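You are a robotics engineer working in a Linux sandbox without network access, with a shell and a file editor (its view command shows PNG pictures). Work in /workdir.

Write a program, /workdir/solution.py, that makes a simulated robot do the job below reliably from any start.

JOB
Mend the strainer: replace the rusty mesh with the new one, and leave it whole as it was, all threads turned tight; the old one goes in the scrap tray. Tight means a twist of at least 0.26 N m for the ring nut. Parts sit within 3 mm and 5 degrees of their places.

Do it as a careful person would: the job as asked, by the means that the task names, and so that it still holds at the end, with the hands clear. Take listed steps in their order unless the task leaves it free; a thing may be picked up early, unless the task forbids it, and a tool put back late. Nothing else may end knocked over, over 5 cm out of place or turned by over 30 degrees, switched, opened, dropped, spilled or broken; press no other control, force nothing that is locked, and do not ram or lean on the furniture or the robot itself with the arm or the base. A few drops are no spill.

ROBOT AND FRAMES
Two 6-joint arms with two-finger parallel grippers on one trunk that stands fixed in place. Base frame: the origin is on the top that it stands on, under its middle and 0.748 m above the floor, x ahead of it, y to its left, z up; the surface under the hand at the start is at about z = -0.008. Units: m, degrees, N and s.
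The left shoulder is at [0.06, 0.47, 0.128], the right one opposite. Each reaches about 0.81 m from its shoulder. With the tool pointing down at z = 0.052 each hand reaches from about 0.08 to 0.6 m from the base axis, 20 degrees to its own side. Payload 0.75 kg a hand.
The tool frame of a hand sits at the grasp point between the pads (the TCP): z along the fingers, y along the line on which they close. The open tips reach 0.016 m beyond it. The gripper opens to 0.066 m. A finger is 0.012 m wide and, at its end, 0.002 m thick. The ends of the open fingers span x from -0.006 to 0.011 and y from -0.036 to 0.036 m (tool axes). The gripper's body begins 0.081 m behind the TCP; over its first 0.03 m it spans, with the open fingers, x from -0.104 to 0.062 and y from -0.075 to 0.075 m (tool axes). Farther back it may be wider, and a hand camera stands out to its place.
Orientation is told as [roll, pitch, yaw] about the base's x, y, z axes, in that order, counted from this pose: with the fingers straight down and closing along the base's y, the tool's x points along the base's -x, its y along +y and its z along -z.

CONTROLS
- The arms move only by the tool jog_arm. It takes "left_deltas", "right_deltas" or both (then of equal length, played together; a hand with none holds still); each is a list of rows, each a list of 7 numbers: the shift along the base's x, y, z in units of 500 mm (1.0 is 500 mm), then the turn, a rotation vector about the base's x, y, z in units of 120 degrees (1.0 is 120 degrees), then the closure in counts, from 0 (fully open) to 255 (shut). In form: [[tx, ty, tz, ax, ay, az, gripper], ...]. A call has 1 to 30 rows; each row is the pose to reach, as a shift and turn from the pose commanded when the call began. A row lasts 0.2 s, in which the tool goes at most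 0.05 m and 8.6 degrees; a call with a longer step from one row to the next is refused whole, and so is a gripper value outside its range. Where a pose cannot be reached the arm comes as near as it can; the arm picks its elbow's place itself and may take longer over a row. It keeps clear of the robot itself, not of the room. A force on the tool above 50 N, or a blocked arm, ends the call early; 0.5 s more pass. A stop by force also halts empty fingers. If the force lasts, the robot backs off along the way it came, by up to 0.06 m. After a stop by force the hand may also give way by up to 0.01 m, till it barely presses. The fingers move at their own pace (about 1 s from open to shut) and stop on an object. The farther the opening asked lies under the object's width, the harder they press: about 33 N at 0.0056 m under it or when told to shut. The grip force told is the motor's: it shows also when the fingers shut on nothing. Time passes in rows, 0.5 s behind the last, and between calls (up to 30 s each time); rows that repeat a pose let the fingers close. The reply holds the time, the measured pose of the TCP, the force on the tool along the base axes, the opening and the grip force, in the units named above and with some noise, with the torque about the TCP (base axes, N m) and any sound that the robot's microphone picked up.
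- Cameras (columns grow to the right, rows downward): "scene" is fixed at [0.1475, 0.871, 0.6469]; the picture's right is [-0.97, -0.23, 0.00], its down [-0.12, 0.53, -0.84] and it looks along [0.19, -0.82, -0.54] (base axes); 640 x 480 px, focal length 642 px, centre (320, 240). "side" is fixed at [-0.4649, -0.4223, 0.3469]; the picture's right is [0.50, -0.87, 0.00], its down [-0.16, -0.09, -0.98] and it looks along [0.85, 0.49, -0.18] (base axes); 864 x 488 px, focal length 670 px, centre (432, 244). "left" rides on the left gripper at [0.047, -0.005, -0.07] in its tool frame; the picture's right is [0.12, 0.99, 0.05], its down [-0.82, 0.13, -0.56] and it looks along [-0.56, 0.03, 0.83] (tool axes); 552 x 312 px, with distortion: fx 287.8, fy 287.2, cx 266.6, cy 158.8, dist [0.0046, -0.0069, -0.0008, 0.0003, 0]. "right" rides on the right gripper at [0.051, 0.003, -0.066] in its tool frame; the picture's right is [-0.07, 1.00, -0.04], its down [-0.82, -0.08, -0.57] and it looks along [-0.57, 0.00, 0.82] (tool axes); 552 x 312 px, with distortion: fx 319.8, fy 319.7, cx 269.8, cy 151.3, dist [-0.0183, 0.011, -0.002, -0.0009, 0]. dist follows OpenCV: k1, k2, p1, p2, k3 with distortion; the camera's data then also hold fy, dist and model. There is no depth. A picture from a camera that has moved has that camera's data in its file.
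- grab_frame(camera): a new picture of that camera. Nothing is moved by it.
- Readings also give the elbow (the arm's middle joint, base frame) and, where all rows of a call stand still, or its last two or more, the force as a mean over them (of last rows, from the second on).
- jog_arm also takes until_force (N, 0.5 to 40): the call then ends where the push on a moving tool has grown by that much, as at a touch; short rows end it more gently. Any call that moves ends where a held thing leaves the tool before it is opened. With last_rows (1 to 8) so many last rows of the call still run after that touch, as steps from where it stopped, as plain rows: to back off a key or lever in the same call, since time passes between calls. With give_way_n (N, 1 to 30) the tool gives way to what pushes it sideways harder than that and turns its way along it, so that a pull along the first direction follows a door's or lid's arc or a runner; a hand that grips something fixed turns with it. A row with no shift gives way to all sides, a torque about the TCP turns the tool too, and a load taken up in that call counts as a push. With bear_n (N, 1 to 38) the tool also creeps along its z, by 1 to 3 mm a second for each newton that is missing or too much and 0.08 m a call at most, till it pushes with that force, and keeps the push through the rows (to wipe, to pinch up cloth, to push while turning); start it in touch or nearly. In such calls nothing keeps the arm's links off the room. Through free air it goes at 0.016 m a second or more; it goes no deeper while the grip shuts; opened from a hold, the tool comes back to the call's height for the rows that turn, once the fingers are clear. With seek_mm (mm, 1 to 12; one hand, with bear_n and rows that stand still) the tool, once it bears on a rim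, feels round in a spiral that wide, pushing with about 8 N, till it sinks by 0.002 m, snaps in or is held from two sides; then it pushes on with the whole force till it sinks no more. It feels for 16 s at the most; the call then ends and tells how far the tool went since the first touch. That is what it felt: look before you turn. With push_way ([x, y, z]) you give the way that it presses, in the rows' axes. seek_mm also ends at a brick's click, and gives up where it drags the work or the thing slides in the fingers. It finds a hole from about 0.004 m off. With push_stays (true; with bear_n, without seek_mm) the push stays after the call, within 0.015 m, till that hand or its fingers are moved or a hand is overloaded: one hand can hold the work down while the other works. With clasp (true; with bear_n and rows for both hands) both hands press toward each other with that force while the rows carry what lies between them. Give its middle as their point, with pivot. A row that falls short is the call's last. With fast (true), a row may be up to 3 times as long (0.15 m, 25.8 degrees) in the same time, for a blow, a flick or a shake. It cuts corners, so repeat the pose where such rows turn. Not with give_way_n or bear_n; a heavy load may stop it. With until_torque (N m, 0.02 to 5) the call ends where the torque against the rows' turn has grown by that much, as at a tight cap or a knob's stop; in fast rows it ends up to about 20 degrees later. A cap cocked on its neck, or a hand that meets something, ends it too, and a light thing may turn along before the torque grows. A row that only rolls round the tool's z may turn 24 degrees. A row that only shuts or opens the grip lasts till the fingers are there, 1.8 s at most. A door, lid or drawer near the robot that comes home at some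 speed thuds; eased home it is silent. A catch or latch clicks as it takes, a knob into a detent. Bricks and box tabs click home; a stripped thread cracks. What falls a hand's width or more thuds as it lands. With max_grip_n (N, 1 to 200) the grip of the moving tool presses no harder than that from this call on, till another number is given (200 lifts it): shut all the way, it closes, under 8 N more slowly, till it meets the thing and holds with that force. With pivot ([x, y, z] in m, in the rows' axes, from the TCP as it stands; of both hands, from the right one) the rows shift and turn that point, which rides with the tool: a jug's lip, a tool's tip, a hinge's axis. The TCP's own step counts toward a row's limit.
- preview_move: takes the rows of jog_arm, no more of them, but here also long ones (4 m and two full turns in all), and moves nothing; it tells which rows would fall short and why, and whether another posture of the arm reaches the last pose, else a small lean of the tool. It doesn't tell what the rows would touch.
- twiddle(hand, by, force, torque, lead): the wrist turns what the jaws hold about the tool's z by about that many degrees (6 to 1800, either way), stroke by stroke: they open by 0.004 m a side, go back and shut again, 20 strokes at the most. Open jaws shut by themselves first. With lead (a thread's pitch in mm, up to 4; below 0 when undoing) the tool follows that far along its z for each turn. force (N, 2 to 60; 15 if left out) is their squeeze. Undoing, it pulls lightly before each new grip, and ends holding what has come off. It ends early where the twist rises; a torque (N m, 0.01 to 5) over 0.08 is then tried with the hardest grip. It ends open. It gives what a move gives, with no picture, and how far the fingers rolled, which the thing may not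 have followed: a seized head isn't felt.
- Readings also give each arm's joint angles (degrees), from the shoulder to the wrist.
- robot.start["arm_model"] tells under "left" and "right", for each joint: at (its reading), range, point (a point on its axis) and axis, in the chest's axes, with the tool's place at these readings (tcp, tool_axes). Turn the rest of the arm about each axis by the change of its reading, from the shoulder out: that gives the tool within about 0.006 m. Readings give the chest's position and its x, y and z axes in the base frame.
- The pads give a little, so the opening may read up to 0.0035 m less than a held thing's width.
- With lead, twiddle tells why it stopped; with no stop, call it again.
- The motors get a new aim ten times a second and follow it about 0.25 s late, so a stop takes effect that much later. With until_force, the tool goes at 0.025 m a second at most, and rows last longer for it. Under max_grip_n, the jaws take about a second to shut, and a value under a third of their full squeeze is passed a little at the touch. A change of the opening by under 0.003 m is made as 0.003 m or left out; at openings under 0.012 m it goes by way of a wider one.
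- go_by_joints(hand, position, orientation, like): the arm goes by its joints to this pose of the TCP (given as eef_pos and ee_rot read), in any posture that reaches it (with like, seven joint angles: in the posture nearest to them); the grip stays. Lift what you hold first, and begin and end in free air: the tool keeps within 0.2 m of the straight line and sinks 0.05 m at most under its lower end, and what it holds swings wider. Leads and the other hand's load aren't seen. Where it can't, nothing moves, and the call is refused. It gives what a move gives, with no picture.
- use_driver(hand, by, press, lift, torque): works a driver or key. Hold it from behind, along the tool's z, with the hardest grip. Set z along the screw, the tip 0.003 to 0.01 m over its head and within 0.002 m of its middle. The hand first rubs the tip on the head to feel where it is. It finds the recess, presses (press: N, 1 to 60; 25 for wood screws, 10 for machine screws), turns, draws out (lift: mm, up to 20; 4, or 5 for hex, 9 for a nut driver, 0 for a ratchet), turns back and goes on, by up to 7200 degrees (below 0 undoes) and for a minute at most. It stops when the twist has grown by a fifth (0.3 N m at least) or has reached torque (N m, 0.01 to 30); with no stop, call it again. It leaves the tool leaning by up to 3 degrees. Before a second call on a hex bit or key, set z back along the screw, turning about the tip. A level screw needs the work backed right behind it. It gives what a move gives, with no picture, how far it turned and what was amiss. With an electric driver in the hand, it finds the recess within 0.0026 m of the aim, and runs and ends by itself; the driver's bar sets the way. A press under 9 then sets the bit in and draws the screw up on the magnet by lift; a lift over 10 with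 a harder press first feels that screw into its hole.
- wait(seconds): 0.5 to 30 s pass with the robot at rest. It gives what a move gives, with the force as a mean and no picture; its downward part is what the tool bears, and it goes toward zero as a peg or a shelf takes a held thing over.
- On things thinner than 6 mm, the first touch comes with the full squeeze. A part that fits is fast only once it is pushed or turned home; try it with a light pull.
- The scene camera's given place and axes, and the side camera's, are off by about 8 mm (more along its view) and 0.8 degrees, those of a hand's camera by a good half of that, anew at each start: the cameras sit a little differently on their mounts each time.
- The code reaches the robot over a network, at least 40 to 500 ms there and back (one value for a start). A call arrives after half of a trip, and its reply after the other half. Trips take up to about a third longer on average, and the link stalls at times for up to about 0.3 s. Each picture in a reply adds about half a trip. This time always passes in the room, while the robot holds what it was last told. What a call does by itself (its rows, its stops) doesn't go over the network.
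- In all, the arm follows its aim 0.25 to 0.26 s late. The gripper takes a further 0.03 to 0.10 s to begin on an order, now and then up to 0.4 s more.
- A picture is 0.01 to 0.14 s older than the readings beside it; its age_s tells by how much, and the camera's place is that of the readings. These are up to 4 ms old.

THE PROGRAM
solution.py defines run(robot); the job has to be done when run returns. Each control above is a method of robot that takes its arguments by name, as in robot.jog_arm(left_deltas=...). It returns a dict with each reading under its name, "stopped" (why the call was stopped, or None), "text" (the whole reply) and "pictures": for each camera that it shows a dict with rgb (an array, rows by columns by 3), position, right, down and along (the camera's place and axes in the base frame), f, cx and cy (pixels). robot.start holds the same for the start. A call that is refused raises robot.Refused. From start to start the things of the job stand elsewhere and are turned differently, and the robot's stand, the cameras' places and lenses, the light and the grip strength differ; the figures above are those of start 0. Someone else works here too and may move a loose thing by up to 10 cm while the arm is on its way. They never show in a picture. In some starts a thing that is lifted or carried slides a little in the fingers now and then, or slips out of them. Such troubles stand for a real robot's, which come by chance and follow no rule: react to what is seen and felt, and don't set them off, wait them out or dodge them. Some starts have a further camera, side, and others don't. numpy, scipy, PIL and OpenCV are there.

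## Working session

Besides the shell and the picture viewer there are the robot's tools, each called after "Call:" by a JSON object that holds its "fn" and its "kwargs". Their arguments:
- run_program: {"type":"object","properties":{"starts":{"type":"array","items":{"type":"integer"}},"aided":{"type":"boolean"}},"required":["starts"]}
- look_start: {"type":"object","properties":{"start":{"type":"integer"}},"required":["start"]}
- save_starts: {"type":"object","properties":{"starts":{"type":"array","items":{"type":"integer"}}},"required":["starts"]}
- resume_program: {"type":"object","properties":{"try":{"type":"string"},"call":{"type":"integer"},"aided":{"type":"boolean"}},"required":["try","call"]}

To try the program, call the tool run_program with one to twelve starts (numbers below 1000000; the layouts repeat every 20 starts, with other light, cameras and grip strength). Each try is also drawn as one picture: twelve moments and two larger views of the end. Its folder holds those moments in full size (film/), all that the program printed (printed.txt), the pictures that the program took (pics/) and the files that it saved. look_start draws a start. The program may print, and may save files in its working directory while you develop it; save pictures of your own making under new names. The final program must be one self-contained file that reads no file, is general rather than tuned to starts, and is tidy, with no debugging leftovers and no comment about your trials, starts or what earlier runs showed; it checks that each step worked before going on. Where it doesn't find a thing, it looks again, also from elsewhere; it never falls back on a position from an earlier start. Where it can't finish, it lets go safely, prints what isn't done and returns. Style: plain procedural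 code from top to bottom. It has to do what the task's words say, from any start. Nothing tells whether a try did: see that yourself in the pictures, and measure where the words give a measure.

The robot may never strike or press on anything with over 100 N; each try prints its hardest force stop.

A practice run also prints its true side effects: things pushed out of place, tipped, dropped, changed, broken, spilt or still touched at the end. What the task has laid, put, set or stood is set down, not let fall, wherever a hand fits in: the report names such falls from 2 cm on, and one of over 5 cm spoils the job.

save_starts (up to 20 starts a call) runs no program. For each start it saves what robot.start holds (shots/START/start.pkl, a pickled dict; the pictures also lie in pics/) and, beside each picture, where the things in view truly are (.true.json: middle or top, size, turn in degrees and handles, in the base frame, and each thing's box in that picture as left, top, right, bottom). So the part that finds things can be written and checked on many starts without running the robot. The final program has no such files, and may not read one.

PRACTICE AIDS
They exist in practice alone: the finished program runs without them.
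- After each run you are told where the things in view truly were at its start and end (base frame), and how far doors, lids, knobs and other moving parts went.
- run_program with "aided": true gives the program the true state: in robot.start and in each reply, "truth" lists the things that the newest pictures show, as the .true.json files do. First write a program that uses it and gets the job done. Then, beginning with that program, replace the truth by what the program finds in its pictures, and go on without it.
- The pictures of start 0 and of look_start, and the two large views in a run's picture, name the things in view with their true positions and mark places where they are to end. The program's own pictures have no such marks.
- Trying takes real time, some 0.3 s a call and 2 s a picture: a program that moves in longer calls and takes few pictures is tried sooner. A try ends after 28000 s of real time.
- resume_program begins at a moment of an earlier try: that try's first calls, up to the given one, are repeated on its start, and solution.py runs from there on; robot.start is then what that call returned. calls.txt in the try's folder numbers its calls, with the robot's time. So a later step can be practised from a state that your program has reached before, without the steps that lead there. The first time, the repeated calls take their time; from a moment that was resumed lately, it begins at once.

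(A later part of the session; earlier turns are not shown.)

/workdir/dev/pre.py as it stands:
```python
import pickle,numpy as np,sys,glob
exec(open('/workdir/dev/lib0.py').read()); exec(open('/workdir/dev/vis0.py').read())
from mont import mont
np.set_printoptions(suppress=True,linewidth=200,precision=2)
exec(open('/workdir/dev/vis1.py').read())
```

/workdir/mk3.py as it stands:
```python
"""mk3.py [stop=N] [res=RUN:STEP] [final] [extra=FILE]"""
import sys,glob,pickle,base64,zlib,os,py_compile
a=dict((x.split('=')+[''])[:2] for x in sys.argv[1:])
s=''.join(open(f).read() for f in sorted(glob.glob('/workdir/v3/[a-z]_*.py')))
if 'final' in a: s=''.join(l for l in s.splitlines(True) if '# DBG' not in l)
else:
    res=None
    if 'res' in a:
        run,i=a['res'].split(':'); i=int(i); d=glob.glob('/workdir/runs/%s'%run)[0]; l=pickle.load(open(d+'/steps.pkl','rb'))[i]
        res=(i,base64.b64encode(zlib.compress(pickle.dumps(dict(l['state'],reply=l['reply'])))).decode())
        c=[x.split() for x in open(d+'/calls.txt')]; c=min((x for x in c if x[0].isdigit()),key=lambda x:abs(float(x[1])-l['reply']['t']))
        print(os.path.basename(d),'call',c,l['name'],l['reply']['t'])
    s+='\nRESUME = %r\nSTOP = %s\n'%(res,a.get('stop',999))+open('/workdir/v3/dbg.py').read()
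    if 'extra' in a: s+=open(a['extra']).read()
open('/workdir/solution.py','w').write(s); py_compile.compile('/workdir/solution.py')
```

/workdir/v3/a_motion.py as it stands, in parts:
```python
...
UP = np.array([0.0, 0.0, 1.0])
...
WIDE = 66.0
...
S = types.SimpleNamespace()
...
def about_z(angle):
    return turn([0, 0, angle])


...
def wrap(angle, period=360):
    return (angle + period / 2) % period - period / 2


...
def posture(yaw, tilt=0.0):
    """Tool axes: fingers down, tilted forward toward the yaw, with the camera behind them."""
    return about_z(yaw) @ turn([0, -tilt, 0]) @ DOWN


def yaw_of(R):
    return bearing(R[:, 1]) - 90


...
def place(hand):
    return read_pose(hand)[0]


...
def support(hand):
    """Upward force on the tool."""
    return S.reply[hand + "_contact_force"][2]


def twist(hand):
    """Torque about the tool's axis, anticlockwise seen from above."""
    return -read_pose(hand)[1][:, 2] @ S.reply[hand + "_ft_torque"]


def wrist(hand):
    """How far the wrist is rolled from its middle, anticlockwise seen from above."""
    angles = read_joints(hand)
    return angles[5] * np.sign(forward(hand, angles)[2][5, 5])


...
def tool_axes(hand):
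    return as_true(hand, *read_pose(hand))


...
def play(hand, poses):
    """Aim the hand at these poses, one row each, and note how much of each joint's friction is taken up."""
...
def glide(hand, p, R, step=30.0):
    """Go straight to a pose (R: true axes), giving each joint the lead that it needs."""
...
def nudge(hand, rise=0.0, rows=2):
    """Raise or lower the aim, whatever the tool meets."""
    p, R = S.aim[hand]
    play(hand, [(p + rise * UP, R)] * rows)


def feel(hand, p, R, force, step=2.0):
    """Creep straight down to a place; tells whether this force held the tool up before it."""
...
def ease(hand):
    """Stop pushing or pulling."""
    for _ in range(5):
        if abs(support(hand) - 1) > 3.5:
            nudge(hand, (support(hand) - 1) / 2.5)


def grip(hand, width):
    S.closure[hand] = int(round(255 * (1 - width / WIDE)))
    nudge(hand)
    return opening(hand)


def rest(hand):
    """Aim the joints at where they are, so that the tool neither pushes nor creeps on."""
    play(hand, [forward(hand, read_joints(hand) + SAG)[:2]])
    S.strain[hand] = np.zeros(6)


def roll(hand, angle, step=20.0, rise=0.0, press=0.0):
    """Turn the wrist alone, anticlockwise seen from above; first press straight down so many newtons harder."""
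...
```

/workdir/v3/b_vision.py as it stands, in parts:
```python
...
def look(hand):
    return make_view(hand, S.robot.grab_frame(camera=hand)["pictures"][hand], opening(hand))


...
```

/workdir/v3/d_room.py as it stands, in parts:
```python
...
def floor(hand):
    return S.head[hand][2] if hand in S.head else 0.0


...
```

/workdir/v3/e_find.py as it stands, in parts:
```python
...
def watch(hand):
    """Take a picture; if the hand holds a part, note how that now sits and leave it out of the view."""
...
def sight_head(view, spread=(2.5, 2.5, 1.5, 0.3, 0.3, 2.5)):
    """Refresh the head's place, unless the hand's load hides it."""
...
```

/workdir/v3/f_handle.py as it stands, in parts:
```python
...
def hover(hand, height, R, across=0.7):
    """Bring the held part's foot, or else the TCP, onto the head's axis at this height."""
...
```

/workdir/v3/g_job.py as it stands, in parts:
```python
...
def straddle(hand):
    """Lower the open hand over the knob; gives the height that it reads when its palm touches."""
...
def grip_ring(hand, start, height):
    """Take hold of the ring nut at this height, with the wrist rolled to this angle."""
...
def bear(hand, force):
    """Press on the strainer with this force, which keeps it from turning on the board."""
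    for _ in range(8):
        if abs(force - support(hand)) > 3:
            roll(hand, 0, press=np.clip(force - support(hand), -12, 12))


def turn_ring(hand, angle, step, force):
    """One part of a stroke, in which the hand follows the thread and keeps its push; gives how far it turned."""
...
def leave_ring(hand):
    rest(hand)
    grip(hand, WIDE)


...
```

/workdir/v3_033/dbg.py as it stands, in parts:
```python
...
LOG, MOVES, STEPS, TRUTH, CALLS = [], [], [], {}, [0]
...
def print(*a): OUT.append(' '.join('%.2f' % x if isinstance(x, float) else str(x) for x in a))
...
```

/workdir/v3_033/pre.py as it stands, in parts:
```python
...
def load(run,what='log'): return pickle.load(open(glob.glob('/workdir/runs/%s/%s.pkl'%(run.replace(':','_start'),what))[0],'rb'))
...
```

```bash
cd /workdir && cat > bw.py <<'E'
exec(open('/workdir/v3/pre.py').read())
rows=[]
for d in sorted(sum([glob.glob('/workdir/runs/%s_*'%r) for r in sys.argv[1].split(',')],[])):
    M=pickle.load(open(d+'/moves.pkl','rb')); L=pickle.load(open(d+'/log.pkl','rb')); tot=0; first=None
    for m in M:
        if 50<m['w']<60 and m['by'].startswith('screw') and 'grip_ring' not in m['by']:
            tot+=(m['q1'][5]-m['q0'][5])
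            if first is None and m['tw']>.25 and abs(tot)>1000: first=abs(tot)
    if not tot: continue
    Y=[]
    for l in L:
        T={t['name']:t for t in l['truth'] or []}
        if l['tag'].startswith('screw') and 'strainer bowl' in T and 'strainer head' in T: Y.append([wrap(T[n]['yaw']-T['strainer head']['yaw']) if n in T else 999 for n in ('strainer bowl','drain knob','swirl plug','new mesh','ring nut')])
    push=max(m['F'][2] for m in M if m['by'].startswith('fit_bowl') and 'seat' in m['by'])
    pull=min(m['F'][2] for m in M if m['by'].startswith('open_up') and 'lift_off' in m['by'])
    pull2=min(m['F'][2] for m in M if m['by'].startswith('draw_plug') and 'lift_off' in m['by'])
    brk=min(m['tw'] for m in M if 'unscrew' in m['by'] and 'turn_ring' in m['by'])
    rows.append((first or 0,d.split('/')[-1],abs(tot),push,pull,pull2,brk,Y[0] if Y else None,Y[-1] if Y else None))
for r in sorted(rows): print('%.0f %s end %.0f push %.0f pull %.0f/%.0f brk %.2f'%r[:7],*r[7:])
E
python3 bw.py 029,032,033,034; python3 tr.py 036:4 120 175 bowl,ring,knob,head | cut -c1-700
```

```text
120 l spin/turn_ring/roll 0.4,1.3,80.2 y48 F 0,-9,15 w54.1    | 113 80.2 F15 T0.04  | 110 80.2 F14 T0.04  | 107 80.0 F15 T0.05  | 104 80.0 F16 T0.04  | 101 79.9 F16 T0.03  | 98 79.9 F14 T0.05  | 95 79.9 F15 T0.09  | 92 79.9 F14 T0.12  | 89 79.8 F17 T0.06  | 86 79.8 F14 T0.06  | 83 79.8 F15 T0.04  | 80 79.8 F15 T0.04  | 78 79.7 F14 T0.34  | 76 79.7 F15 T0.39  | 75 79.7 F14 T0.33  | 73 79.6 F18 T0.35  | 72 79.6 F14 T0.33  | 71 79.6 F14 T0.32  | 70 79.8 F15 T0.48 
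140 l spin/leave_ring/rest 0.9,1.6,79.9 y2 F 1,1,1 w54.1   
141 l leave_ring/grip/nudge 0.8,2.0,79.9 y2 F -2,1,-1 w66.0   
  L27 T:bowl 240,12 z50 y-105 t0 T: nut 240,12 z47 y-105 t0 T:knob 240,12 z133 y-105 t0 T:head 240,12 z0 y-105 t0
142 l spin/grip_ring/glide 1.0,2.5,86.5 y2 F 0,-1,-2 w66.0   
143 l spin/grip_ring/roll 1.3,1.3,91.4 y-217 F 0,-0,-2 w66.0   
  L28 head 0.32 d0.4,1.8,0.3 a-0.7,-0.2; T:bowl 240,12 z50 y-105 t0 T: nut 240,12 z47 y-105 t0 T:knob 240,12 z133 y-105 t0 T:head 240,12 z0 y-105 t0
144 l hover/settle/glide -0.1,-0.1,83.1 y-217 F 0,-2,2 w66.0   
  L29 head 0.32 d0.3,0.2,-0.1 a-0.2,-0.0; T:bowl 240,12 z50 y-105 t0 T: nut 240,12 z47 y-105 t0 T:knob 240,12 z133 y-105 t0 T:head 240,12 z0 y-105 t0
145 l grip_ring/settle/creep 0.0,0.1,78.9 y-217 F 1,-0,2 w66.0    | -0.1,-0.6,80.5/0 
147 l spin/grip_ring/rest -0.2,-0.4,80.5 y-217 F 0,2,0 w66.0   
148 l grip_ring/grip/nudge -0.3,0.5,80.6 y-216 F -3,4,-2 w54.8   
149 l spin/bear/roll -0.2,0.6,80.4 y-216 F -2,1,4 w55.1   
150 l spin/bear/roll -0.3,0.5,80.0 y-216 F -1,-2,17 w55.1   
151 l spin/bear/roll -0.3,0.5,80.0 y-216 F -1,-0,11 w55.1   
152 l spin/turn_ring/roll -0.2,0.5,80.0 y-215 F 0,-4,10 w55.1    | -146 79.9 F9 T-0.36  | -144 79.7 F12 T-0.34  | -143 79.5 F13 T-0.31  | -141 79.4 F15 T-0.40  | -140 79.4 F17 T-0.40  | -138 79.1 F13 T-0.39  | -137 79.0 F14 T-0.39  | -135 78.3 F16 T-0.38  | -94 78.1 F9 T-0.11  | -54 78.0 F9 T-0.05  | -15 78.3 F14 T-0.08  | 25 78.4 F12 T-0.06  | 66 78.5 F5 T-0.08  | 106 78.4 F6 T-0.01  | 145 78.5 F9 T-0.07  | 175 78.6 F4 T-0.04 
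169 l spin/leave_ring/rest 0.2,2.0,78.6 y-253 F -0,-1,5 w54.5   
170 l leave_ring/grip/nudge 0.2,2.8,76.5 y-253 F -0,-1,8 w66.0   
171 l spin/grip_ring/glide -0.6,6.1,77.9 y-253 F 1,-5,1 w66.0   
172 l spin/grip_ring/roll 2.4,9.9,88.6 y-217 F -0,4,0 w66.0   
  L30 head 0.33 d-3.2,0.9,0.3 a-0.1,-0.1; T:bowl 236,14 z50 y-154 t0 T: nut 236,13 z48 y154 t0 T:knob 236,14 z133 y-154 t0 T:head 236,13 z0 y-107 t0
173 l hover/settle/glide 7.8,7.3,83.5 y-216 F -1,15,15 w64.7   
174 l hover/settle/glide 9.2,6.1,83.5 y-216 F -1,16,16 w64.4   Traceback (most recent call last):
  File "/workdir/bw.py", line 14, in <module>
    push=max(m['F'][2] for m in M if m['by'].startswith('fit_bowl') and 'seat' in m['by'])
ValueError: max() iterable argument is empty
```

```bash
cd /workdir && sed -i "s/push=max(m\['F'\]\[2\] for m in M if m\['by'\].startswith('fit_bowl') and 'seat' in m\['by'\])/push=max([m['F'][2] for m in M if 'seat' in m['by']][-12:])/" bw.py && python3 - <<'E'
s=open('/workdir/bw.py').read()
s=s.replace("pull=min(m['F'][2] for m in M if m['by'].startswith('open_up') and 'lift_off' in m['by'])","pull=min(m['F'][2] for m in M if 'lift_off' in m['by'] and 30<m['w']<45 and m['foot'] is not None)")
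s=s.replace("pull2=min(m['F'][2] for m in M if m['by'].startswith('draw_plug') and 'lift_off' in m['by'])","pull2=min(m['F'][2] for m in M if 'lift_off' in m['by'] and m['w']<18)")
open('/workdir/bw.py','w').write(s)
E
python3 bw.py 029,032,033,034
```

```text
1072 029_start14 end 1086 push 15 pull -3/-3 brk -0.13 [99.0, 99.0, -1.0, 63.0, 153.0] [98.0, 98.0, -1.0, 63.0, 161.0]
1074 034_start9002 end 1094 push 17 pull -3/-2 brk -0.30 [2.0, 1.0, -2.0, -21.0, 50.0] [1.0, 1.0, -2.0, -21.0, 53.0]
1084 029_start10 end 1088 push 17 pull -4/-3 brk -0.17 [13.0, 16.0, -1.0, -70.0, 73.0] [12.0, 15.0, -1.0, -70.0, -119.0]
1086 034_start4008 end 1106 push 16 pull -4/-3 brk -0.30 [0.0, 0.0, 1.0, 73.0, 47.0] [0.0, 0.0, 1.0, 73.0, 56.0]
1094 034_start1005 end 1096 push 16 pull -3/-3 brk -0.37 [-14.0, -14.0, 0.0, 165.0, 25.0] [-14.0, -15.0, 0.0, 165.0, -167.0]
1097 029_start32 end 1207 push 15 pull -4/-4 brk -0.15 [8.0, 10.0, -1.0, -69.0, 59.0] [-59.0, -89.0, 0.0, -69.0, -26.0]
1159 033_start1 end 1165 push 14 pull -4/-2 brk -0.33 [0.0, 0.0, 1.0, -72.0, 55.0] [0.0, 0.0, 1.0, -72.0, -27.0]
1159 032_start18 end 1166 push 15 pull -3/-2 brk -0.25 [-4.0, 7.0, -9.0, -64.0, 25.0] [-4.0, 7.0, -9.0, -64.0, -167.0]
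1161 033_start17 end 1190 push 17 pull -4/-3 brk -0.51 [10.0, 11.0, -3.0, -137.0, 64.0] [11.0, 11.0, -3.0, -137.0, -19.0]
1161 033_start3 end 1167 push 15 pull -3/-2 brk -0.28 [1.0, 1.0, 0.0, -167.0, 58.0] [1.0, 1.0, 0.0, -167.0, -134.0]
1162 033_start4 end 1167 push 15 pull -4/-1 brk -0.40 [35.0, 37.0, 1.0, -115.0, 43.0] [34.0, 35.0, 0.0, -116.0, -43.0]
1164 029_start11 end 1189 push 16 pull -3/-2 brk -0.09 [-75.0, -75.0, 0.0, -174.0, -19.0] [-75.0, -75.0, 0.0, -173.0, -102.0]
1164 033_start9 end 1169 push 15 pull -3/-3 brk -0.34 [1.0, 1.0, -3.0, 83.0, 55.0] [1.0, 1.0, -3.0, 84.0, -2.0]
1164 033_start13 end 1171 push 17 pull -3/-3 brk -0.33 [1.0, 1.0, 2.0, -149.0, 61.0] [1.0, 1.0, 2.0, -149.0, -129.0]
1164 033_start19 end 1170 push 15 pull -5/-2 brk -0.11 [2.0, 2.0, -1.0, -137.0, 61.0] [2.0, 2.0, -1.0, -137.0, -129.0]
1165 033_start2 end 1170 push 16 pull -3/-3 brk -0.11 [1.0, 1.0, 0.0, -15.0, 60.0] [1.0, 2.0, 0.0, -15.0, -94.0]
1165 034_start7014 end 1169 push 16 pull -3/-2 brk -0.11 [1.0, 1.0, -4.0, 64.0, 58.0] [1.0, 1.0, -3.0, 65.0, -27.0]
1167 034_start2006 end 1172 push 18 pull -4/-3 brk -0.46 [13.0, 13.0, 3.0, -30.0, 70.0] [13.0, 13.0, 3.0, -30.0, -118.0]
1168 034_start8015 end 1175 push 15 pull -4/-3 brk -0.22 [1.0, 1.0, -1.0, -13.0, 63.0] [0.0, 0.0, -1.0, -13.0, -20.0]
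1169 029_start15 end 1178 push 15 pull -4/-4 brk -0.39 [77.0, 86.0, 0.0, -10.0, 65.0] [77.0, 86.0, 0.0, -10.0, -18.0]
1170 034_start3007 end 1176 push 14 pull -4/-2 brk -0.10 [-1.0, -1.0, 1.0, 28.0, 58.0] [-1.0, -1.0, 0.0, 27.0, -23.0]
1173 033_start32 end 1180 push 17 pull -4/-4 brk -0.36 [-1.0, -1.0, -18.0, 147.0, 71.0] [-1.0, -1.0, -18.0, 147.0, -14.0]
1173 033_start0 end 1180 push 14 pull -4/-3 brk -0.36 [90.0, 90.0, 0.0, -165.0, 147.0] [89.0, 89.0, -1.0, -165.0, 49.0]
1176 034_start6011 end 1185 push 15 pull -3/-2 brk -0.11 [1.0, 1.0, 0.0, -171.0, 57.0] [0.0, 0.0, -1.0, -172.0, -24.0]
1177 032_start16 end 1194 push 16 pull -4/-3 brk -0.43 [46.0, 53.0, 2.0, -64.0, 50.0] [46.0, 53.0, 3.0, -64.0, -36.0]
1180 034_start10013 end 1508 push 20 pull -3/-2 brk -0.10 [1.0, 1.0, 2.0, -154.0, 63.0] [1.0, 0.0, 2.0, -154.0, -25.0]
```

```bash
cd /workdir && cat > xp/seat2.py <<'E'

def tr(tag):
    look(S.worker); g=lambda n: TRUTH[n]; h=g('strainer head')
    print(tag, 'ring', wrap(g('ring nut')['yaw']-h['yaw']), 'bowl', wrap(g('strainer bowl')['yaw']-h['yaw']), 'knob', wrap(g('drain knob')['yaw']-h['yaw']),'head', h['yaw'], *[np.round((np.r_[g(n)['centre'],g(n)['foot_top_z']]-np.r_[h['centre'],h['foot_top_z'][0],h['foot_top_z'][0]])*1000) for n in ('strainer bowl','drain knob')])
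def loosen(hand,palm):
    grip_ring(hand,-100,palm+3.3); bear(hand,15)
    rec=[]
    for a in (2,2,2,2,2,5,5,30,50,50,50): turn_ring(hand,a,15,15 if a<10 else 8); rec.append('%.2f'%twist(hand))
    leave_ring(hand); print('  loosen',*rec[:7])
def tighten(hand,palm):
    grip_ring(hand,150,palm+3.6); bear(hand,8); rec=[]
    for a in (50,50,50,20): turn_ring(hand,-a,15,8)
    n=0
    while wrist(hand)>-160 and n<3:
        turn_ring(hand,-3 if twist(hand)<.16 else -1.5,15,12); n+=twist(hand)>.22
        if twist(hand)>.13: rec.append('%.0f:%.2f'%(wrist(hand)+50,twist(hand)))
    leave_ring(hand); print('  tighten',*rec)
def neutral(hand,h):
    R=posture(yaw_of(tool_axes(hand))); glide(hand,np.r_[place(hand)[:2],floor(hand)+95],R); roll(hand,-wrist(hand)); R=posture(yaw_of(tool_axes(hand)))
    sight_head(watch(hand), (3, 3, 1.5, 0.5, 0.5, 6)); hover(hand,h,R,.7); return R
def a_none(hand): pass
def a_turn(hand):
    neutral(hand,93); grip(hand,0); roll(hand,40,10); rest(hand); grip(hand,WIDE)
def a_grip(hand):
    neutral(hand,93); grip(hand,0); rest(hand); grip(hand,WIDE)
def a_lift(hand):
    neutral(hand,93); grip(hand,0); bear(hand,-6); print('  F',support(hand)); rest(hand); grip(hand,WIDE)
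def a_press(hand,f=40):
    R=neutral(hand,83); feel(hand,S.head[hand]+60*UP,R,f); nudge(hand,rows=5); print('  F',support(hand)); ease(hand); glide(hand,place(hand)+10*UP,R)
def a_press15(hand): a_press(hand,15)
def a_wiggle(hand):
    R=neutral(hand,93); grip(hand,0); bear(hand,10); p,Q=S.aim[hand]
    play(hand,[(p+r*about_z(a*60)[:,0],Q) for a,r in enumerate(np.linspace(3,0,28))]); rest(hand); grip(hand,WIDE)
def open_up():
    hand=S.worker; palm=straddle(hand); tr('start')
    k=int(round(S.robot.start['left_eef_pos'][0]*1e4))%2
    for act in [(a_press15,a_grip,a_turn,a_press,a_lift,a_press,a_wiggle,a_none),(a_lift,a_press15,a_press,a_turn,a_wiggle,a_grip,a_press,a_none)][k]:
        loosen(hand,palm); act(hand); tr('  acted'); tighten(hand,palm); tr(act.__name__)
    raise SystemError
E
python3 mk3.py extra=xp/seat2.py
```

```text
(no output)
```

Call:
{"fn": "run_program", "kwargs": {"starts": [0,1,3,4], "aided": true}}

```text
start 0: the program ran to its end; ended at 889 s after 702 calls; force stops 0; side effects: none; picture: runs/037_start0/film.png
truly, at the start (base frame, m): new mesh middle [0.179, -0.057, 0.028], turned 170.0 degrees; swirl plug middle [0.251, 0.028, 0.104], turned -91.0 degrees; strainer bowl middle [0.251, 0.028, 0.098], turned -91.0 degrees; ring nut middle [0.251, 0.028, 0.057], turned -91.0 degrees; drain knob middle [0.251, 0.028, 0.142], turned -91.0 degrees; rusty mesh middle [0.251, 0.028, 0.074], turned -91.0 degrees; scrap top [0.351, -0.157, 0.004], turned 83.0 degrees; strainer head middle [0.251, 0.028, 0.03], turned -91.0 degrees; strainer board middle [0.312, 0.033, -0.004], turned -95.0 degrees; scrap tray middle [0.351, -0.157, 0.011], turned 83.0 degrees; teal t-shirt middle [0.581, -0.168, 0.024],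 its own corners (two of the hem, then the upper outer ends) [[0.66, -0.171, -0.006], [0.587, -0.172, -0.006], [0.541, -0.065, -0.007], [0.628, -0.249, -0.007]], the middle of its top edge [0.499, -0.137, -0.003], 20% lying open; strainer leaflet middle [0.627, 0.222, 0.125], turned -100.0 degrees
truly, at the end (base frame, m): new mesh middle [0.179, -0.056, 0.028], turned 170.0 degrees; swirl plug middle [0.251, 0.039, 0.104], turned -170.0 degrees; strainer bowl middle [0.251, 0.039, 0.098], turned -127.0 degrees; ring nut middle [0.251, 0.039, 0.057], turned -160.0 degrees; drain knob middle [0.251, 0.039, 0.142], turned -118.0 degrees; rusty mesh middle [0.251, 0.039, 0.074], turned -170.0 degrees; scrap top [0.351, -0.156, 0.004], turned 83.0 degrees; strainer head middle [0.251, 0.039, 0.03], turned -171.0 degrees; strainer board middle [0.312, 0.035, -0.004], turned -96.0 degrees; scrap tray middle [0.351, -0.156, 0.011], turned 83.0 degrees; teal t-shirt middle [0.581, -0.168, 0.024], its own corners (two of the hem, then the upper outer ends) [[0.66, -0.171, -0.006], [0.587, -0.172, -0.006], [0.541, -0.065, -0.007], [0.628, -0.249, -0.007]], the middle of its top edge [0.499, -0.137, -0.003], 20% lying open; folded teal t-shirt middle [0.517, -0.446, 0.028], turned 85.0 degrees; folded teal t-shirt middle [0.516, -0.441, 0.006], turned 84.0 degrees; strainer leaflet middle [0.627, 0.222, 0.125], turned -100.0 degrees; linen tray middle [0.517, -0.443, -0.002], turned 85.0 degrees
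END Traceback (most recent call last):
  File "solution.py", line 1708, in run
    try: _run(robot)
         ~~~~^^^^^^^
  File "solution.py", line 1650, in run
    if stuck or not attempt(step, *arguments):
                    ~~~~~~~^^^^^^^^^^^^^^^^^^
  File "solution.py", line 1698, in attempt
   steps 2 t 888.5 L 80 M 622

start 1: the program ran to its end; ended at 987 s after 653 calls; force stops 0; side effects: none; picture: runs/037_start1/film.png
truly, at the start (base frame, m): new mesh middle [0.253, -0.095, 0.035], turned 156.0 degrees; swirl plug middle [0.211, 0.106, 0.112], turned -94.0 degrees; strainer bowl middle [0.211, 0.106, 0.105], turned -94.0 degrees; ring nut middle [0.211, 0.106, 0.064], turned -94.0 degrees; drain knob middle [0.211, 0.106, 0.149], turned -94.0 degrees; rusty mesh middle [0.211, 0.106, 0.081], turned -94.0 degrees; scrap top [0.361, -0.063, 0.012], turned 101.0 degrees; scrap tray middle [0.361, -0.063, 0.019], turned 101.0 degrees; strainer leaflet middle [0.529, 0.331, 0.132], turned -85.0 degrees; strainer head middle [0.211, 0.106, 0.038], turned -94.0 degrees; strainer board middle [0.282, 0.099, 0.004], turned -79.0 degrees; teal t-shirt middle [0.598, -0.015, 0.032], its own corners (two of the hem, then the upper outer ends) [[0.674, 0.005, 0.001], [0.605, -0.017, 0.001], [0.53, 0.072, 0.001], [0.667, -0.08, 0.001]], the middle of its top edge [0.511, -0.009, 0.005], 20% lying open
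truly, at the end (base frame, m): new mesh middle [0.252, -0.093, 0.035], turned 156.0 degrees; swirl plug middle [0.205, 0.118, 0.112], turned -124.0 degrees; strainer bowl middle [0.206, 0.118, 0.105], turned -85.0 degrees; ring nut middle [0.205, 0.118, 0.064], turned 157.0 degrees; drain knob middle [0.206, 0.118, 0.149], turned -85.0 degrees; rusty mesh middle [0.205, 0.118, 0.081], turned -124.0 degrees; scrap top [0.36, -0.061, 0.012], turned 101.0 degrees; strainer head middle [0.205, 0.118, 0.038], turned -124.0 degrees; strainer board middle [0.282, 0.102, 0.004], turned -79.0 degrees; scrap tray middle [0.36, -0.061, 0.019], turned 101.0 degrees; sock airer board middle [0.194, 0.082, -0.254], turned -79.0 degrees; strainer leaflet middle [0.529, 0.331, 0.132], turned -85.0 degrees; teal t-shirt middle [0.598, -0.015, 0.032], its own corners (two of the hem, then the upper outer ends) [[0.674, 0.005, 0.001], [0.605, -0.017, 0.001], [0.53, 0.072, 0.001], [0.667, -0.08, 0.001]], the middle of its top edge [0.511, -0.009, 0.005], 20% lying open; sock airer arm middle [0.162, 0.393, -0.245], turned -79.0 degrees; sock airer arm middle [0.103, 0.381, -0.245], turned -79.0 degrees; sock airer arm middle [0.221, 0.405, -0.245], turned -79.0 degrees
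END Traceback (most recent call last):
  File "solution.py", line 1708, in run
    try: _run(robot)
         ~~~~^^^^^^^
  File "solution.py", line 1650, in run
    if stuck or not attempt(step, *arguments):
                    ~~~~~~~^^^^^^^^^^^^^^^^^^
  File "solution.py", line 1698, in attempt
   steps 2 t 986.1 L 80 M 573

start 3: the program ran to its end; ended at 799 s after 683 calls; force stops 0; side effects: none; picture: runs/037_start3/film.png
truly, at the start (base frame, m): new mesh middle [0.17, 0.067, 0.029], turned 51.0 degrees; swirl plug middle [0.259, 0.061, 0.105], turned -91.0 degrees; strainer bowl middle [0.259, 0.061, 0.099], turned -91.0 degrees; ring nut middle [0.259, 0.061, 0.057], turned -91.0 degrees; drain knob middle [0.259, 0.061, 0.142], turned -91.0 degrees; rusty mesh middle [0.259, 0.061, 0.075], turned -91.0 degrees; scrap top [0.374, -0.094, 0.005], turned -16.0 degrees; strainer head middle [0.259, 0.061, 0.031], turned -91.0 degrees; scrap tray middle [0.374, -0.094, 0.012], turned -16.0 degrees; strainer board middle [0.316, 0.061, -0.003], turned -85.0 degrees; strainer leaflet middle [0.59, 0.322, 0.126], turned -78.0 degrees; teal t-shirt middle [0.617, -0.088, 0.025], its own corners (two of the hem, then the upper outer ends) [[0.696, -0.076, -0.006], [0.625, -0.091, -0.006], [0.56, 0.006, -0.006], [0.679, -0.16, -0.006]], the middle of its top edge [0.532, -0.072, -0.002], 20% lying open
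truly, at the end (base frame, m): new mesh middle [0.171, 0.071, 0.029], turned 51.0 degrees; swirl plug middle [0.252, 0.088, 0.105], turned -176.0 degrees; strainer bowl middle [0.252, 0.088, 0.099], turned -139.0 degrees; ring nut middle [0.252, 0.088, 0.057], turned 104.0 degrees; drain knob middle [0.252, 0.088, 0.142], turned -136.0 degrees; rusty mesh middle [0.252, 0.088, 0.075], turned -176.0 degrees; scrap top [0.375, -0.09, 0.005], turned -16.0 degrees; strainer head middle [0.252, 0.088, 0.031], turned -176.0 degrees; strainer board middle [0.318, 0.065, -0.003], turned -85.0 degrees; scrap tray middle [0.375, -0.09, 0.012], turned -16.0 degrees; strainer leaflet middle [0.59, 0.322, 0.126], turned -78.0 degrees; teal t-shirt middle [0.617, -0.088, 0.025], its own corners (two of the hem, then the upper outer ends) [[0.696, -0.076, -0.006], [0.625, -0.091, -0.006], [0.56, 0.006, -0.006], [0.679, -0.16, -0.006]], the middle of its top edge [0.532, -0.072, -0.002], 20% lying open
END Traceback (most recent call last):
  File "solution.py", line 1708, in run
    try: _run(robot)
         ~~~~^^^^^^^
  File "solution.py", line 1650, in run
    if stuck or not attempt(step, *arguments):
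                    ~~~~~~~^^^^^^^^^^^^^^^^^^
  File "solution.py", line 1698, in attempt
   steps 2 t 798.8 L 77 M 606

start 4: the program ran to its end; ended at 945 s after 724 calls; force stops 0; side effects: none; picture: runs/037_start4/film.png
truly, at the start (base frame, m): new mesh middle [0.171, -0.18, 0.028], turned -144.0 degrees; swirl plug middle [0.239, 0.008, 0.104], turned -105.0 degrees; strainer bowl middle [0.239, 0.008, 0.098], turned -105.0 degrees; ring nut middle [0.239, 0.008, 0.057], turned -105.0 degrees; drain knob middle [0.239, 0.008, 0.141], turned -105.0 degrees; rusty mesh middle [0.239, 0.008, 0.074], turned -105.0 degrees; scrap top [0.287, -0.153, 0.004], turned 2.0 degrees; strainer head middle [0.239, 0.008, 0.03], turned -105.0 degrees; scrap tray middle [0.287, -0.153, 0.011], turned 2.0 degrees; strainer board middle [0.302, 0.014, -0.004], turned -96.0 degrees; teal t-shirt middle [0.568, -0.19, 0.024], its own corners (two of the hem, then the upper outer ends) [[0.647, -0.194, -0.006], [0.575, -0.194, -0.007], [0.53, -0.087, -0.007], [0.614, -0.272, -0.007]], the middle of its top edge [0.487, -0.158, -0.003], 20% lying open; strainer leaflet middle [0.616, 0.18, 0.125], turned -93.0 degrees; folded teal t-shirt middle [0.501, -0.468, 0.027], turned 85.0 degrees; folded teal t-shirt middle [0.5, -0.462, 0.006], turned 83.0 degrees; linen tray middle [0.501, -0.465, -0.002], turned 84.0 degrees
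truly, at the end (base frame, m): new mesh middle [0.171, -0.176, 0.028], turned -145.0 degrees; swirl plug middle [0.246, 0.03, 0.104], turned -134.0 degrees; strainer bowl middle [0.246, 0.03, 0.098], turned -96.0 degrees; ring nut middle [0.246, 0.03, 0.056], turned 146.0 degrees; drain knob middle [0.246, 0.03, 0.141], turned -94.0 degrees; rusty mesh middle [0.246, 0.03, 0.074], turned -134.0 degrees; scrap top [0.287, -0.149, 0.004], turned 2.0 degrees; strainer head middle [0.246, 0.03, 0.03], turned -134.0 degrees; strainer board middle [0.302, 0.018, -0.004], turned -96.0 degrees; scrap tray middle [0.287, -0.149, 0.011], turned 2.0 degrees; folded teal t-shirt middle [0.501, -0.468, 0.027], turned 85.0 degrees; strainer leaflet middle [0.616, 0.18, 0.125], turned -93.0 degrees; teal t-shirt middle [0.568, -0.19, 0.024], its own corners (two of the hem, then the upper outer ends) [[0.647, -0.194, -0.006], [0.575, -0.194, -0.007], [0.53, -0.087, -0.007], [0.614, -0.272, -0.007]], the middle of its top edge [0.487, -0.158, -0.003], 20% lying open; folded teal t-shirt middle [0.5, -0.462, 0.006], turned 83.0 degrees; linen tray middle [0.501, -0.465, -0.002], turned 84.0 degrees
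END Traceback (most recent call last):
  File "solution.py", line 1708, in run
    try: _run(robot)
         ~~~~^^^^^^^
  File "solution.py", line 1650, in run
    if stuck or not attempt(step, *arguments):
                    ~~~~~~~^^^^^^^^^^^^^^^^^^
  File "solution.py", line 1698, in attempt
   steps 2 t 944.1 L 86 M 638
```

```bash
cd /workdir && for s in 0 1 3 4; do echo "=== $s"; grep -v '^grip\|^skew\|^   \|^END\|File\|acted\|^#\|^palm' runs/037_start$s/out.txt | sed 's/\.00//g; s/0\.\([0-9]\)/.\1/g; s/  */ /g' | cut -c1-200; done
```

```text
=== 0
start ring 0 bowl 0 knob 0 head -91 [ 0. -2. 68. 50. 146.] [ 0. -2. 112. 134. 150.]
 loosen -.14 -.02 -.05 -.05 -.08 -.04 -.05
 F -3.50
 tighten -75:.17 -76:.27 -77:.29 -79:.28
a_lift ring -79 bowl 0 knob 0 head -91 [ 0. 0. 68. 50. 145.] [ 0. 0. 112. 134. 150.]
 loosen -.22 -.20 -.19 -.14 -.04 -.08 -.08
 F 16
 tighten 6:.18 5:.20 3:.20 2:.26 1:.31 -1:.37
a_press15 ring -80 bowl 0 knob 0 head -91 [ -1. 0. 68. 50. 145.] [ -1. 0. 112. 134. 150.]
 loosen -.30 -.30 -.28 -.35 -.28 -.10 -.07
 F 35.90
 tighten 30:.74 29:.88 28:.90
a_press ring 0 bowl 4 knob 4 head -128 [ 0. 0. 68. 50. 145.] [ 0. 0. 112. 134. 150.]
 loosen -.03 -.02 -.08 -.08 -.06 -.09 -.04
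 tighten 15:.21 13:.22 12:.24 10:.26 9:.24
a_turn ring 10 bowl 43 knob 44 head -128 [ 0. 0. 68. 50. 145.] [ 0. 0. 112. 134. 150.]
 loosen -.28 -.24 -.22 -.20 -.06 -.07 -.04
 tighten -84:.18 -85:.19 -87:.25 -88:.30 -89:.38
a_wiggle ring -80 bowl 44 knob 44 head -129 [ 0. -1. 68. 50. 145.] [ 0. -1. 112. 134. 150.]
 loosen -.30 -.27 -.16 -.11 -.06 -.08 -.06
 tighten 5:.15 3:.21 2:.23 0:.33 -1:.40
a_grip ring -80 bowl 44 knob 44 head -130 [ -1. -1. 68. 50. 145.] [ -1. -1. 112. 134. 150.]
 loosen -.31 -.20 -.24 -.10 -.07 -.08 -.11
 F 43.40
 tighten 30:.73 29:.71 28:.77
a_press ring -9 bowl 44 knob 53 head -171 [ 0. 0. 68. 50. 145.] [ 0. 0. 112. 134. 150.]
 loosen -.33 -.04 -.06 -.08 -.01 -.07 -.29
 tighten 27:.16 24:.21 23:.23 21:.25 20:.26
a_none ring 11 bowl 44 knob 53 head -171 [ 0. 0. 68. 50. 145.] [ 0. 0. 112. 134. 150.]
SystemError

=== 1
start ring 0 bowl 0 knob 0 head -94 [ 0. 0. 67. 50. 145.] [ 0. 0. 111. 133. 149.]
 loosen -.37 -.33 -.35 -.35 -.09 -.06 -.07
 F 17.20
 tighten -75:.13 -78:.26 -79:.28 -80:.35
a_press15 ring -80 bowl 0 knob 0 head -94 [ -1. 0. 67. 50. 145.] [ -1. 0. 111. 133. 149.]
 loosen -.30 -.27 -.19 -.15 -.10 -.07 -.02
 tighten 4:.22 3:.22 2:.28 0:.37 -1:.39
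a_grip ring -82 bowl 0 knob 0 head -94 [ 0. 1. 67. 50. 145.] [ 0. 1. 111. 133. 149.]
 loosen -.36 -.30 -.25 -.18 -.11 -.08 -.05
 tighten 7:.20 5:.22 4:.26 3:.32 1:.35
a_turn ring -80 bowl 39 knob 39 head -94 [ -1. -1. 67. 50. 145.] [ -1. -1. 111. 133. 149.]
 loosen -.33 -.28 -.11 -.09 -.13 -.08 -.07
 F 38
 tighten 4:.22 2:.24 1:.26
a_press ring -79 bowl 39 knob 39 head -94 [ 0. 1. 67. 50. 145.] [ 0. 1. 111. 133. 149.]
 loosen -.27 -.21 -.16 -.11 -.08 -.07 -.07
 F -8.90
 tighten 3:.14 0:.19 -1:.25 -3:.27 -4:.31
a_lift ring -80 bowl 39 knob 39 head -96 [ 1. 0. 67. 50. 145.] [ 1. 0. 111. 133. 149.]
 loosen -.30 -.25 -.21 -.09 -.12 -.08 -.04
 F 37.50
 tighten 30:.62 29:.67 27:.65
a_press ring -21 bowl 39 knob 39 head -122 [ -1. 0. 67. 50. 145.] [ -1. 0. 111. 133. 149.]
 loosen -.29 -.36 -.03 -.09 -.07 -.12 -.07
 tighten -57:.18 -58:.25 -60:.26 -61:.36
a_wiggle ring -80 bowl 39 knob 39 head -123 [ 1. 0. 67. 50. 145.] [ 1. 0. 111. 133. 149.]
 loosen -.30 -.26 -.15 -.10 -.09 -.08 -.07
 tighten 4:.21 2:.23 1:.27 -0:.30
a_none ring -79 bowl 39 knob 39 head -124 [ 1. 0. 67. 50. 145.] [ 1. 0. 111. 133. 149.]
SystemError

=== 3
start ring 1 bowl 1 knob 1 head -91 [ 1. 0. 68. 50. 145.] [ 1. 0. 111. 133. 150.]
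 loosen -.28 -.29 -.26 -.24 -.06 -.04 -.04
 F 16.80
 tighten 3:.29 1:.22 -0:.27
a_press15 ring 0 bowl -1 knob -1 head -91 [ 1. 0. 68. 50. 145.] [ 1. 0. 111. 133. 149.]
 loosen -.24 -.28 -.26 -.02 -.08 -.06 -.07
 tighten -75:.13 -78:.26 -79:.32 -81:.34
a_grip ring -80 bowl -1 knob 0 head -92 [ -1. -1. 68. 50. 145.] [ -1. -1. 111. 133. 149.]
 loosen -.31 -.21 -.18 -.10 -.09 -.09 -.02
 tighten 2:.14 -0:.26 -2:.30 -3:.39
a_turn ring -80 bowl 39 knob 39 head -96 [ -1. 0. 68. 50. 145.] [ -1. 0. 111. 133. 149.]
 loosen -.34 -.29 -.17 -.13 -.07 -.04 -.02
 F 36.80
 tighten 31:1 31:1.24 29:1.26
a_press ring -22 bowl 38 knob 40 head -124 [ 0. 0. 68. 50. 145.] [ 0. 0. 111. 133. 149.]
 loosen -0 -.03 -.05 -.06 -.01 -.05 -.04
 F -5.40
 tighten -54:.18 -55:.20 -57:.26 -58:.28 -59:.33
a_lift ring -80 bowl 38 knob 41 head -125 [ -1. 0. 68. 50. 145.] [ -1. 0. 111. 133. 149.]
 loosen -.31 -.23 -.15 -.09 -.05 -.06 -.08
 F 4.40
 tighten 31:1.10 30:1 28:.97
a_press ring 0 bowl 38 knob 41 head -171 [ 0. 0. 68. 50. 145.] [ 0. 0. 111. 133. 149.]
 loosen -.21 -.27 -.26 -.27 -.28 -.19 -.05
 tighten -76:.17 -77:.21 -78:.25 -80:.25 -81:.35
a_wiggle ring -79 bowl 37 knob 40 head -172 [ -1. 0. 68. 50. 145.] [ -1. 0. 111. 133. 149.]
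 loosen -.33 -.21 -.13 -.08 -.05 -.09 -.02
 tighten -0:.21 -2:.21 -3:.27 -4:.26 -6:.38
a_none ring -80 bowl 37 knob 40 head -176 [ 0. 0. 68. 50. 145.] [ 0. 0. 111. 133. 149.]
SystemError

=== 4
start ring 0 bowl 0 knob 0 head -105 [ 0. -1. 68. 50. 146.] [ 1. -1. 112. 133. 150.]
 loosen -.28 -.07 -.02 -.04 -.12 -.06 -.07
 F -6.20
 tighten -75:.18 -77:.19 -78:.25 -79:.26 -81:.37
a_lift ring -81 bowl -1 knob -1 head -104 [ 0. -1. 68. 50. 145.] [ 0. -1. 111. 133. 149.]
 loosen -.31 -.26 -.20 -.10 -.07 -.07 -.06
 F 17.30
 tighten 9:.17 8:.24 6:.24 5:.29
a_press15 ring -80 bowl -1 knob -1 head -104 [ -1. 1. 68. 50. 145.] [ -1. 1. 111. 133. 149.]
 loosen -.30 -.26 -.17 -.08 -.12 -.02 -.06
 F 38.80
 tighten 7:.22 6:.26 4:.29 3:.30
a_press ring -80 bowl -1 knob 0 head -103 [ 0. 0. 68. 50. 145.] [ 0. 0. 111. 133. 149.]
 loosen -.30 -.22 -.17 -.15 -.06 -.02 -.06
 tighten 15:.15 12:.23 11:.23 10:.31
a_turn ring -80 bowl 38 knob 39 head -104 [ 0. 0. 68. 50. 145.] [ 0. 0. 111. 133. 149.]
 loosen -.32 -.23 -.19 -.12 -.10 -.07 -.05
 tighten 6:.16 3:.24 2:.33 1:.33
a_wiggle ring -81 bowl 38 knob 39 head -103 [ -1. 0. 68. 50. 145.] [ -1. 0. 111. 133. 149.]
 loosen -.33 -.28 -.21 -.16 -.08 -.13 -.11
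 tighten 6:.16 4:.21 3:.27 2:.31 0:.37
a_grip ring -81 bowl 38 knob 39 head -102 [ 0. 0. 68. 50. 145.] [ 0. 0. 111. 133. 149.]
 loosen -.26 -.26 -.22 -.13 -.07 -.06 -.05
 F 38.70
 tighten 31:.77 30:.83 28:.80
a_press ring -21 bowl 38 knob 40 head -134 [ 0. 0. 68. 50. 145.] [ 0. 0. 111. 133. 149.]
 loosen -.37 -.08 -.08 -.08 -.12 -.05 -.05
 tighten -55:.16 -57:.24 -59:.27 -60:.36
a_none ring -80 bowl 38 knob 40 head -134 [ 0. 0. 68. 50. 145.] [ 0. 0. 111. 133. 149.]
SystemError
```

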